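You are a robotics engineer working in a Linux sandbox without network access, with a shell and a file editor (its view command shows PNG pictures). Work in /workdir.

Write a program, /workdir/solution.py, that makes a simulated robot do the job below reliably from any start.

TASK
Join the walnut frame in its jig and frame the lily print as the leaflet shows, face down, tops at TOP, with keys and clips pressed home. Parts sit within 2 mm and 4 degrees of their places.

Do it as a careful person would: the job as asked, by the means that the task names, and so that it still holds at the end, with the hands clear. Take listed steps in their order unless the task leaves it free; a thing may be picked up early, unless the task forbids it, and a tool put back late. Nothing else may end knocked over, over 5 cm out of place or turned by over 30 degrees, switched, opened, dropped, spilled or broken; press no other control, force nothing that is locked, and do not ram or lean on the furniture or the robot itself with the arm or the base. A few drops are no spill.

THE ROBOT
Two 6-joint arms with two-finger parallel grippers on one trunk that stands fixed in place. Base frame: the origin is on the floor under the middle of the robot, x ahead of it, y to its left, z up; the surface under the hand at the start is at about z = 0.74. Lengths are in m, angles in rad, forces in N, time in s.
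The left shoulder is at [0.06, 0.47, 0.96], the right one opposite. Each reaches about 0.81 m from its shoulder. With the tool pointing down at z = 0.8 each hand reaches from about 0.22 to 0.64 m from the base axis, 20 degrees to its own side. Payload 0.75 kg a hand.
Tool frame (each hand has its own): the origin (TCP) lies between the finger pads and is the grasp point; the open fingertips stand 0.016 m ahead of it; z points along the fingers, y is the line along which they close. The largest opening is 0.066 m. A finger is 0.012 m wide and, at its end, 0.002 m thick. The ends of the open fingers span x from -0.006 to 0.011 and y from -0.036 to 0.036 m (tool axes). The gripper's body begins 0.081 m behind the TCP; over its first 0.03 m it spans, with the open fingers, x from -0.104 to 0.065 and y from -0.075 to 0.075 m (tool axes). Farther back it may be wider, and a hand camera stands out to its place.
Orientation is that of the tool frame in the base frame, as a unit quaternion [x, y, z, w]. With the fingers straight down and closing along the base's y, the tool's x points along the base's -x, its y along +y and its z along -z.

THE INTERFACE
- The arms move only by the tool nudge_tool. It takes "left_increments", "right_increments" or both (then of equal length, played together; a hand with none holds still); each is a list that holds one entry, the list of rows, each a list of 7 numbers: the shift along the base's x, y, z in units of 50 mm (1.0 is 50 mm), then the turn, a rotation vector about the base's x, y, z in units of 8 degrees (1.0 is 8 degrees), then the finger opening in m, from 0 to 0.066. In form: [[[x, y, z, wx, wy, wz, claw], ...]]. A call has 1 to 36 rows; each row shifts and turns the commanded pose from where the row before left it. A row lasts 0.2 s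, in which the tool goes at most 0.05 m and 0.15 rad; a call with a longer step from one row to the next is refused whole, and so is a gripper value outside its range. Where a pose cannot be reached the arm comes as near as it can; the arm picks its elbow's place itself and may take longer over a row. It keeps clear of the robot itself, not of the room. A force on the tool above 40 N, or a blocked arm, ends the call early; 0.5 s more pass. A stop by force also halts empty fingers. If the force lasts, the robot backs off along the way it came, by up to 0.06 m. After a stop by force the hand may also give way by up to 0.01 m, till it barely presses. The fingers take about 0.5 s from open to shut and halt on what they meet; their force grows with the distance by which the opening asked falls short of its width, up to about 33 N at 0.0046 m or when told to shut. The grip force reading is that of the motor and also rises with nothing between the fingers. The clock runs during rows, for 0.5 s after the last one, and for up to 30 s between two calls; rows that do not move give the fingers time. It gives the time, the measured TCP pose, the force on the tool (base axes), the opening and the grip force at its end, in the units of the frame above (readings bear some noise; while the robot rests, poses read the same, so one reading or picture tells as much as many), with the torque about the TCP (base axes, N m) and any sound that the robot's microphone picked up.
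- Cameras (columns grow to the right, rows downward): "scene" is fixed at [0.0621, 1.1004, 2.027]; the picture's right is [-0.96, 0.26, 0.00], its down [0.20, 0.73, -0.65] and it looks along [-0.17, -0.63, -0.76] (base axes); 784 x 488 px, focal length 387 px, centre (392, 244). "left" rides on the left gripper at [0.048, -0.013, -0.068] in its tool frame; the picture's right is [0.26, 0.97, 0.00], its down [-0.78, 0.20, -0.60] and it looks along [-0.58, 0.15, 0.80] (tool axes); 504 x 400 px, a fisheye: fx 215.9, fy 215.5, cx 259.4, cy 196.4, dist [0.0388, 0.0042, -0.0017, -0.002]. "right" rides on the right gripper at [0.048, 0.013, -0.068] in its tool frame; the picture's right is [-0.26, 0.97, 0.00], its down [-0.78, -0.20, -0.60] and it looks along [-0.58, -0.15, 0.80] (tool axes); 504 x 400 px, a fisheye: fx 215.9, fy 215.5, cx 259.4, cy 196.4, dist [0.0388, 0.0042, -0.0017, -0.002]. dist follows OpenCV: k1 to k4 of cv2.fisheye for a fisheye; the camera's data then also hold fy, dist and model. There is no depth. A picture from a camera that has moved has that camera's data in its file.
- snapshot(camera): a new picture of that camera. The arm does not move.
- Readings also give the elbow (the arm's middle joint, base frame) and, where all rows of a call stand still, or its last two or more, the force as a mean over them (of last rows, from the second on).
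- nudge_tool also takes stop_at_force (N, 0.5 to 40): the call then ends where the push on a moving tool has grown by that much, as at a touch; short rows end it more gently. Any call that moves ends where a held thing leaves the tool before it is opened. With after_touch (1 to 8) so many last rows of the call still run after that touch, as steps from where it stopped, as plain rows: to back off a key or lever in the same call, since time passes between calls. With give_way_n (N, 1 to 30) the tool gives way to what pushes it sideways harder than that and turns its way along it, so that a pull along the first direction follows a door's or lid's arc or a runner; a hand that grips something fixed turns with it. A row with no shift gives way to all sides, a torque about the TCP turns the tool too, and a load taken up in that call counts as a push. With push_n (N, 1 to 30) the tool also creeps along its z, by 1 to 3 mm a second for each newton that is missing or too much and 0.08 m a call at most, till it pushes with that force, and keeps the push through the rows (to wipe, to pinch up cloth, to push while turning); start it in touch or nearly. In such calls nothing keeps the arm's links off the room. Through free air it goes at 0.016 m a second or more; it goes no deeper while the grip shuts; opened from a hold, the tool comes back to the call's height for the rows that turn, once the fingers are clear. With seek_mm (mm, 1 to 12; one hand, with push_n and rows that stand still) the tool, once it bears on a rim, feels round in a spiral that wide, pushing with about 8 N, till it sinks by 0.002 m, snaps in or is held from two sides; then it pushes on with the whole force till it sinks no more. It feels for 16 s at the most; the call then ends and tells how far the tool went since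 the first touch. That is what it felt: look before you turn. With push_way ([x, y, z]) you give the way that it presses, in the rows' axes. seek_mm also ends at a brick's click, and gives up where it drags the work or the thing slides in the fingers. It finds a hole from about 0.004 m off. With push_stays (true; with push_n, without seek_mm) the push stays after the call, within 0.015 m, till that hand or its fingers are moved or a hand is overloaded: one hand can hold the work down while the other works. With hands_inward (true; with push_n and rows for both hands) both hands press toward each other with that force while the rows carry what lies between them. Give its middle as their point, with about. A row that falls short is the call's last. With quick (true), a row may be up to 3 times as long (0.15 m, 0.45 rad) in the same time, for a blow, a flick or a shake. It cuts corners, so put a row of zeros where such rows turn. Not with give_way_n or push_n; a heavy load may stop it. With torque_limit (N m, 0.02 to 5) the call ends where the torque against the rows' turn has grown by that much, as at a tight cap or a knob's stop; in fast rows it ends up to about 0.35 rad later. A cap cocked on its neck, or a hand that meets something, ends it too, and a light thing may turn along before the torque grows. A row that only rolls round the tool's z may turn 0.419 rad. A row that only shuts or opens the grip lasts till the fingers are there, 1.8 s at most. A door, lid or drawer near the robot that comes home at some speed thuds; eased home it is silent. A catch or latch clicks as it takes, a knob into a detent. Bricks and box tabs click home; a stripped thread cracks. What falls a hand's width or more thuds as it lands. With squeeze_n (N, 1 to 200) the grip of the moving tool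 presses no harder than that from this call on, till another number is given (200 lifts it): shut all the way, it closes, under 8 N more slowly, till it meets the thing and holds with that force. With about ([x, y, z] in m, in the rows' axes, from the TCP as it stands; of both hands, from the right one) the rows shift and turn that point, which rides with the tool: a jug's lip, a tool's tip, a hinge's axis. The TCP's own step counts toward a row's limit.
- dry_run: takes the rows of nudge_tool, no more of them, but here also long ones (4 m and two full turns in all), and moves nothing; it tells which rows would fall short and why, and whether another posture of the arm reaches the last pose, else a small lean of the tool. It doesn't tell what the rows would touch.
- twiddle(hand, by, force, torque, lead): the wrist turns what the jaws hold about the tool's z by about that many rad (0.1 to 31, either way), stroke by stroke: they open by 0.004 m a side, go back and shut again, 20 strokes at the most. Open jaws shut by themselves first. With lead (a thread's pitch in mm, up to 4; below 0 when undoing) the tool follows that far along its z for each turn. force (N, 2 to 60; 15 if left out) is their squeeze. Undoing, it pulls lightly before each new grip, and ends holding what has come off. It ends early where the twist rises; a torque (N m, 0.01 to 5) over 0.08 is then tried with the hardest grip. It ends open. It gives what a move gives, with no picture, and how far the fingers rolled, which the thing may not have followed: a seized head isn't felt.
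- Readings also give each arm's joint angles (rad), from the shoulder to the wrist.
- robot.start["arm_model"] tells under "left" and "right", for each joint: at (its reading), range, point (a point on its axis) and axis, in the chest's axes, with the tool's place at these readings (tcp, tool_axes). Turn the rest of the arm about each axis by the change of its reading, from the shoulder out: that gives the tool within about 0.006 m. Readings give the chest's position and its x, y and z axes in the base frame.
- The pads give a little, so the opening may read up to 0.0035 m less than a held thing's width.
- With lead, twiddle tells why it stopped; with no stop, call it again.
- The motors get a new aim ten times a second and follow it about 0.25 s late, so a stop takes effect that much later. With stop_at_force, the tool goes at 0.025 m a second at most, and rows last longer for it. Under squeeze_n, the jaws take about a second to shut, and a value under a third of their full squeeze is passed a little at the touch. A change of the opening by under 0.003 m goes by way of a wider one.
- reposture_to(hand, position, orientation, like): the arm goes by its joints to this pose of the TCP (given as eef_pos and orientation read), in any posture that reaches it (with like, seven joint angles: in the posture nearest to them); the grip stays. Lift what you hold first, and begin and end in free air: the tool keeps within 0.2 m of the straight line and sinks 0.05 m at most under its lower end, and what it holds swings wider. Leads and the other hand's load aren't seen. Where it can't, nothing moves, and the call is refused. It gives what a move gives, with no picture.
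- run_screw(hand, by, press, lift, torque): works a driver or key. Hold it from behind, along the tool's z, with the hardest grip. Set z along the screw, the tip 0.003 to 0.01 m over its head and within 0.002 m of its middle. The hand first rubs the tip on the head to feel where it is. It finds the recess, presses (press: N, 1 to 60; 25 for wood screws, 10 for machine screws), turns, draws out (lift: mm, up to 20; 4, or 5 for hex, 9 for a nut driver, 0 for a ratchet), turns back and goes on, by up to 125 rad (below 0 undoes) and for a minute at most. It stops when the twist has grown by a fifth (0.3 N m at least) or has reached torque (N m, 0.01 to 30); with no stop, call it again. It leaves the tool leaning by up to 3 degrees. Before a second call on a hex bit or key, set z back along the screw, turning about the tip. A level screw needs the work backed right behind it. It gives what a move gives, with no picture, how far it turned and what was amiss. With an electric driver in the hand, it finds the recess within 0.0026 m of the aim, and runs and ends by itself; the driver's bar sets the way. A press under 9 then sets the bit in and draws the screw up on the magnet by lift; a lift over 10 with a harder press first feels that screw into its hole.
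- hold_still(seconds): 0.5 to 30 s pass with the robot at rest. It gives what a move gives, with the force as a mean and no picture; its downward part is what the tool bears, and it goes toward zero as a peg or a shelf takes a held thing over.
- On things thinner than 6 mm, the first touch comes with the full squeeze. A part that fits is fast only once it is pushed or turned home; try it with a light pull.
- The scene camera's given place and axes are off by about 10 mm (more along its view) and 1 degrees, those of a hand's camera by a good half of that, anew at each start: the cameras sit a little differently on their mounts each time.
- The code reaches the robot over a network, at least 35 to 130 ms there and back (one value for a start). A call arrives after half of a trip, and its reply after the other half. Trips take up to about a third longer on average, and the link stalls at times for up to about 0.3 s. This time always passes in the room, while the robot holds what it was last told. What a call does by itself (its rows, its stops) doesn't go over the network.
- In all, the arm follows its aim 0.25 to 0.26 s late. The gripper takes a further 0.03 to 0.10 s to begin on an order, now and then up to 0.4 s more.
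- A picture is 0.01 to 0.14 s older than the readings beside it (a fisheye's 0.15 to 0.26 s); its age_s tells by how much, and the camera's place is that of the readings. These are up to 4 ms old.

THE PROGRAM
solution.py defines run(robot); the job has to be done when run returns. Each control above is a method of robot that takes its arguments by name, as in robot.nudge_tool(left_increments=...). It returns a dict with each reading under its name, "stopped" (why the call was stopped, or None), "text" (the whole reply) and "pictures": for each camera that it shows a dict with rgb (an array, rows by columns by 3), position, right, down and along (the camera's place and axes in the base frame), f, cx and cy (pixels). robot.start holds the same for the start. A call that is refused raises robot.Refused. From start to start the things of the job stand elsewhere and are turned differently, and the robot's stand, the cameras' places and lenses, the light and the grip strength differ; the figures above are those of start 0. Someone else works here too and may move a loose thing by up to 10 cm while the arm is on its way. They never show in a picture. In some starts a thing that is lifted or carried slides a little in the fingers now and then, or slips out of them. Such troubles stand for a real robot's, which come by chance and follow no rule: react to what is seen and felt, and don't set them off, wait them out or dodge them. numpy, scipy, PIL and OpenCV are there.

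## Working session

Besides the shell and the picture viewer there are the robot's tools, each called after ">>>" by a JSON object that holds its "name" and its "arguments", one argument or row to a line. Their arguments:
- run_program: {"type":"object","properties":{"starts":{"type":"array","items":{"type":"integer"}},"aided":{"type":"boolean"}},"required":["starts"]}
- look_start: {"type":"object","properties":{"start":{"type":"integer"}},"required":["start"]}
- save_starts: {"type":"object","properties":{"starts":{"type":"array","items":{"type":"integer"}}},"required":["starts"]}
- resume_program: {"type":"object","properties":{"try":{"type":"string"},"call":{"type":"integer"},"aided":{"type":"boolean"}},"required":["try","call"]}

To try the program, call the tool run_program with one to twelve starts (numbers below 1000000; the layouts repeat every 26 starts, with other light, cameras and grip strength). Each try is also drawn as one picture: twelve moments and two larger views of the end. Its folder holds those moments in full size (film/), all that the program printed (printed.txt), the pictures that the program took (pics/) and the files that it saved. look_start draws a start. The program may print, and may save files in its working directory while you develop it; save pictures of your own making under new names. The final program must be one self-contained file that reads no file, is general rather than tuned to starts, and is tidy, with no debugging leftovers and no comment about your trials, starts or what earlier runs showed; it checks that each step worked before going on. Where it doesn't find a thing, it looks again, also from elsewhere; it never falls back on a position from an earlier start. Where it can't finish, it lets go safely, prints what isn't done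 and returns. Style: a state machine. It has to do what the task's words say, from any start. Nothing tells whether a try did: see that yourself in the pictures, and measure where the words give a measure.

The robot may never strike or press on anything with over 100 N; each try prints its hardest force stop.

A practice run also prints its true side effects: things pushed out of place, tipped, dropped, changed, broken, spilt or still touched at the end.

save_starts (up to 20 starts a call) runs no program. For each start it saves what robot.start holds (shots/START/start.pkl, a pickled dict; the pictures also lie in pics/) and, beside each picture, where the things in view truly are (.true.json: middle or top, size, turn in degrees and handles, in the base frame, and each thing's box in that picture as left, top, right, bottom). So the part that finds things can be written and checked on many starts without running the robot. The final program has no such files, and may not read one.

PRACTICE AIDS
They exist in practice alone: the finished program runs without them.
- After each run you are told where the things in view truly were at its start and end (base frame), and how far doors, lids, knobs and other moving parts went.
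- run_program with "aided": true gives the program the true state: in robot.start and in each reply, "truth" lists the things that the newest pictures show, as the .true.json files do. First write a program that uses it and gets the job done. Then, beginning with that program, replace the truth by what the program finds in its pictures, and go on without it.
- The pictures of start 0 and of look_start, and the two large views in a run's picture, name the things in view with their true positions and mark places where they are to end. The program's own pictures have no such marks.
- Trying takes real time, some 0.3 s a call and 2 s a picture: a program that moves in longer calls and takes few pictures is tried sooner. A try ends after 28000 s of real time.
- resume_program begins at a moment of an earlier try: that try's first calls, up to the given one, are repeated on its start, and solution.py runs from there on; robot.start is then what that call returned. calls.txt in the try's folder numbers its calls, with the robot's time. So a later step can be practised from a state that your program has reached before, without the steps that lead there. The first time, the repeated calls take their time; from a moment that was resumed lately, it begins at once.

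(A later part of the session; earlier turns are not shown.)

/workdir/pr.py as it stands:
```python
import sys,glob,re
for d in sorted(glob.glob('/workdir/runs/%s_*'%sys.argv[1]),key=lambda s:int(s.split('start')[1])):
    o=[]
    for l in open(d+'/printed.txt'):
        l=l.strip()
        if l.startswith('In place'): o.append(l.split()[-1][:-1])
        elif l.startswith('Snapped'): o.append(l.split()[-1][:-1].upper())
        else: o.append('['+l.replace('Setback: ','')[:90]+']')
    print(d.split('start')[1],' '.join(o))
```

View /workdir/v/ends.png

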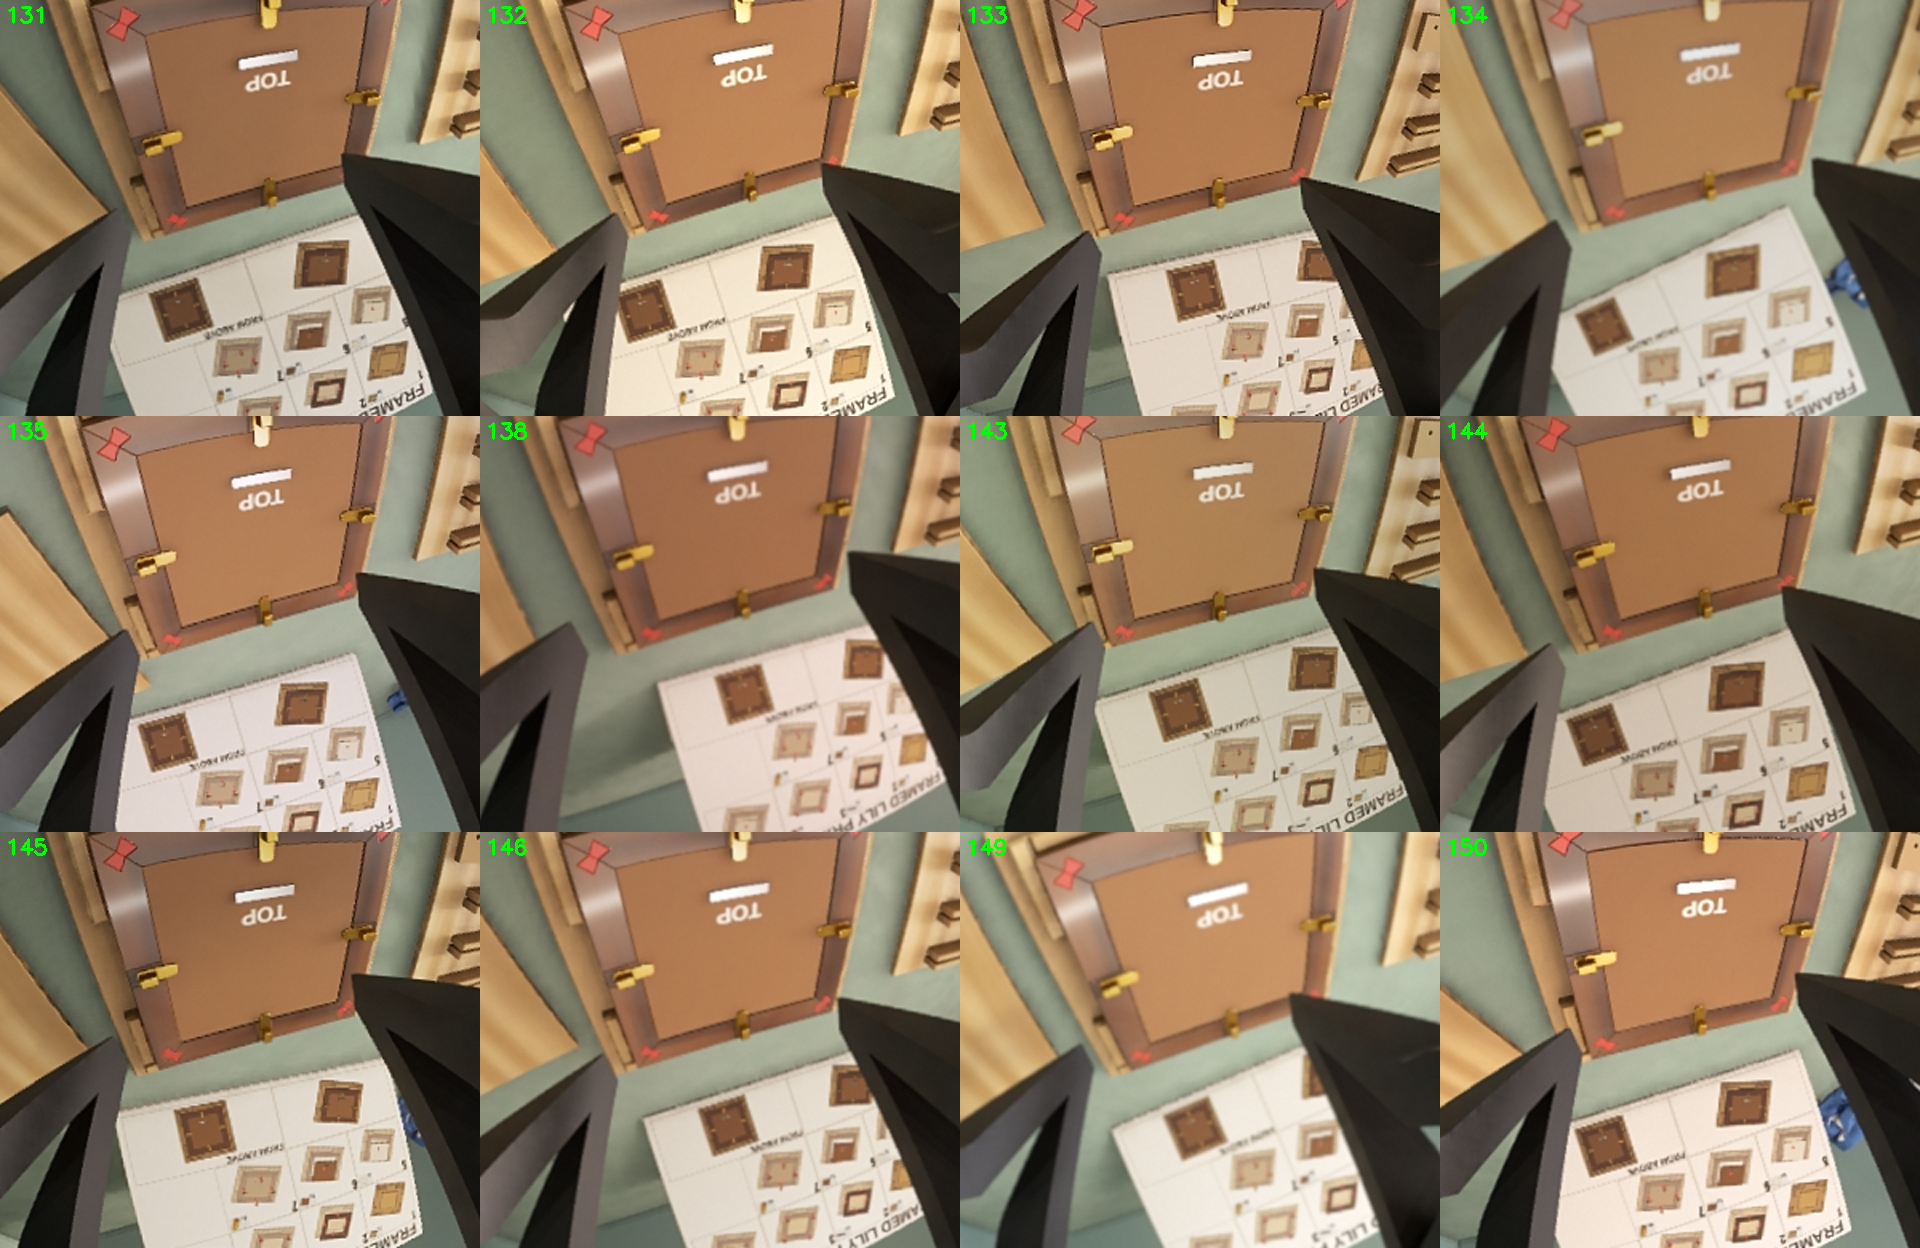

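View /workdir/runs/042_start144/film.png

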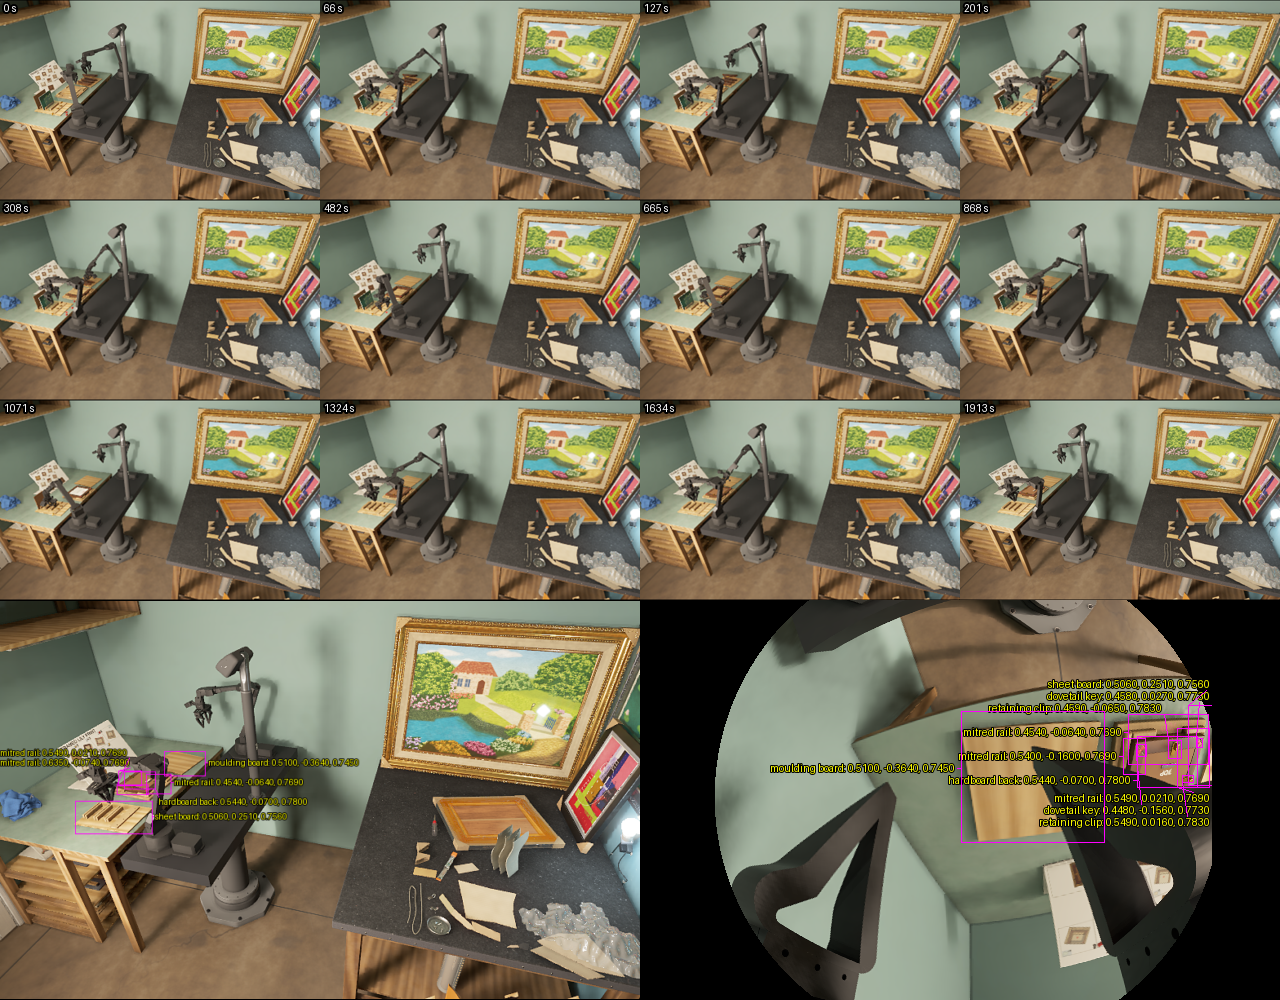

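```bash
cd /workdir && cat bak_src_042/*.py | cmp - solution.py && echo same_as_tried; python3 -m py_compile solution.py && echo compiles; wc -l solution.py; grep -n -i -E "truth|open\(|pickle|imwrite|imread|np\.save|np\.load" solution.py; sed -n 1,40p solution.py; python3 pr.py 042 | head -150
```

```text
same_as_tried
compiles
2585 solution.py
"""Joins the walnut frame in its jig and frames the lily print.

The leaflet's order is: four rails, four dovetail keys, the pane, the print face down, the back, four clips.
Each arm first calibrates itself and its camera on the jig. Things are found by fitting models of their edges to the
hand cameras' pictures. A part that cannot go straight to its seat is set down on the way for a better hold. Every part
is checked in its seat, by sight, touch or sound, before the next one is fetched. The state machine is at the end.

Poses are 4 x 4 matrices in the base frame; lengths are in m unless they are said to be in mm.
"""

from collections import Counter, namedtuple
from contextlib import suppress
from copy import copy
from enum import Enum
from functools import cached_property, partial
from itertools import islice, product, starmap

import cv2
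import numpy as np
from scipy.linalg import block_diag
from scipy.spatial import ConvexHull
from scipy.spatial.transform import Rotation

HANDS = ("left", "right")
X, Y, Z = np.eye(3)


# ---------------------------------------------------------------- geometry

def unit(v):
    v = np.asarray(v, float)
    return v / np.maximum(np.linalg.norm(v, axis=-1, keepdims=True), 1e-12)


def norm(v):
    return float(np.linalg.norm(v))


def rot(vector):
    return cv2.Rodrigues(np.asarray(vector, float))[0]
131 rail rail rail rail KEY KEY KEY KEY pane print back CLIP CLIP CLIP [a part is not where it was.] CLIP
132 rail rail rail rail KEY KEY KEY KEY pane print back CLIP [a part is not home.] [a part is not home.] CLIP CLIP CLIP KEY KEY KEY KEY CLIP [a part is not home.] CLIP CLIP CLIP KEY KEY KEY KEY CLIP CLIP CLIP CLIP
133 rail rail rail rail KEY KEY KEY KEY pane print back CLIP CLIP CLIP CLIP
134 rail rail [a part has been moved.] rail [a part is not where it was.] rail KEY KEY KEY KEY pane print back CLIP CLIP CLIP CLIP
135 rail rail rail rail KEY KEY KEY KEY pane print back CLIP CLIP CLIP [the fingers did not close on a part as expected.] [the fingers did not close on a part as expected.] [a part has slid too far in the fingers.] CLIP
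138 rail rail rail rail [a part is not where it was.] KEY KEY KEY KEY pane print back CLIP CLIP CLIP CLIP KEY KEY KEY KEY CLIP CLIP CLIP CLIP
143 rail rail rail rail KEY KEY KEY [a part is not where it was.] KEY pane print back CLIP CLIP [a part has slid too far in the fingers.] CLIP CLIP
144 rail rail rail rail KEY KEY [a part is not where it was.] KEY KEY pane print back CLIP [a part is not home.] [a part is not home.] clip CLIP [the fingers have met something on their way to a part.] [a part is not home.] CLIP
145 rail rail rail rail KEY KEY KEY KEY pane print back CLIP CLIP CLIP CLIP KEY KEY KEY KEY CLIP CLIP CLIP CLIP
146 rail rail rail rail KEY KEY KEY KEY pane print back CLIP CLIP CLIP CLIP
149 [a part has been moved.] rail rail rail [a part is not where it was.] rail KEY KEY KEY KEY pane print back CLIP CLIP CLIP CLIP
150 rail rail rail rail [a part is not home.] [there is no way to take hold of a part.] [there is no way to take hold of a part.] KEY [there is no way to take hold of a part.] KEY KEY KEY pane print back [a part is not home.] CLIP [a part is not home.] CLIP [the fingers did not close on a part as expected.] CLIP [the fingers did not close on a part as expected.] [the fingers did not close on a part as expected.] CLIP
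```

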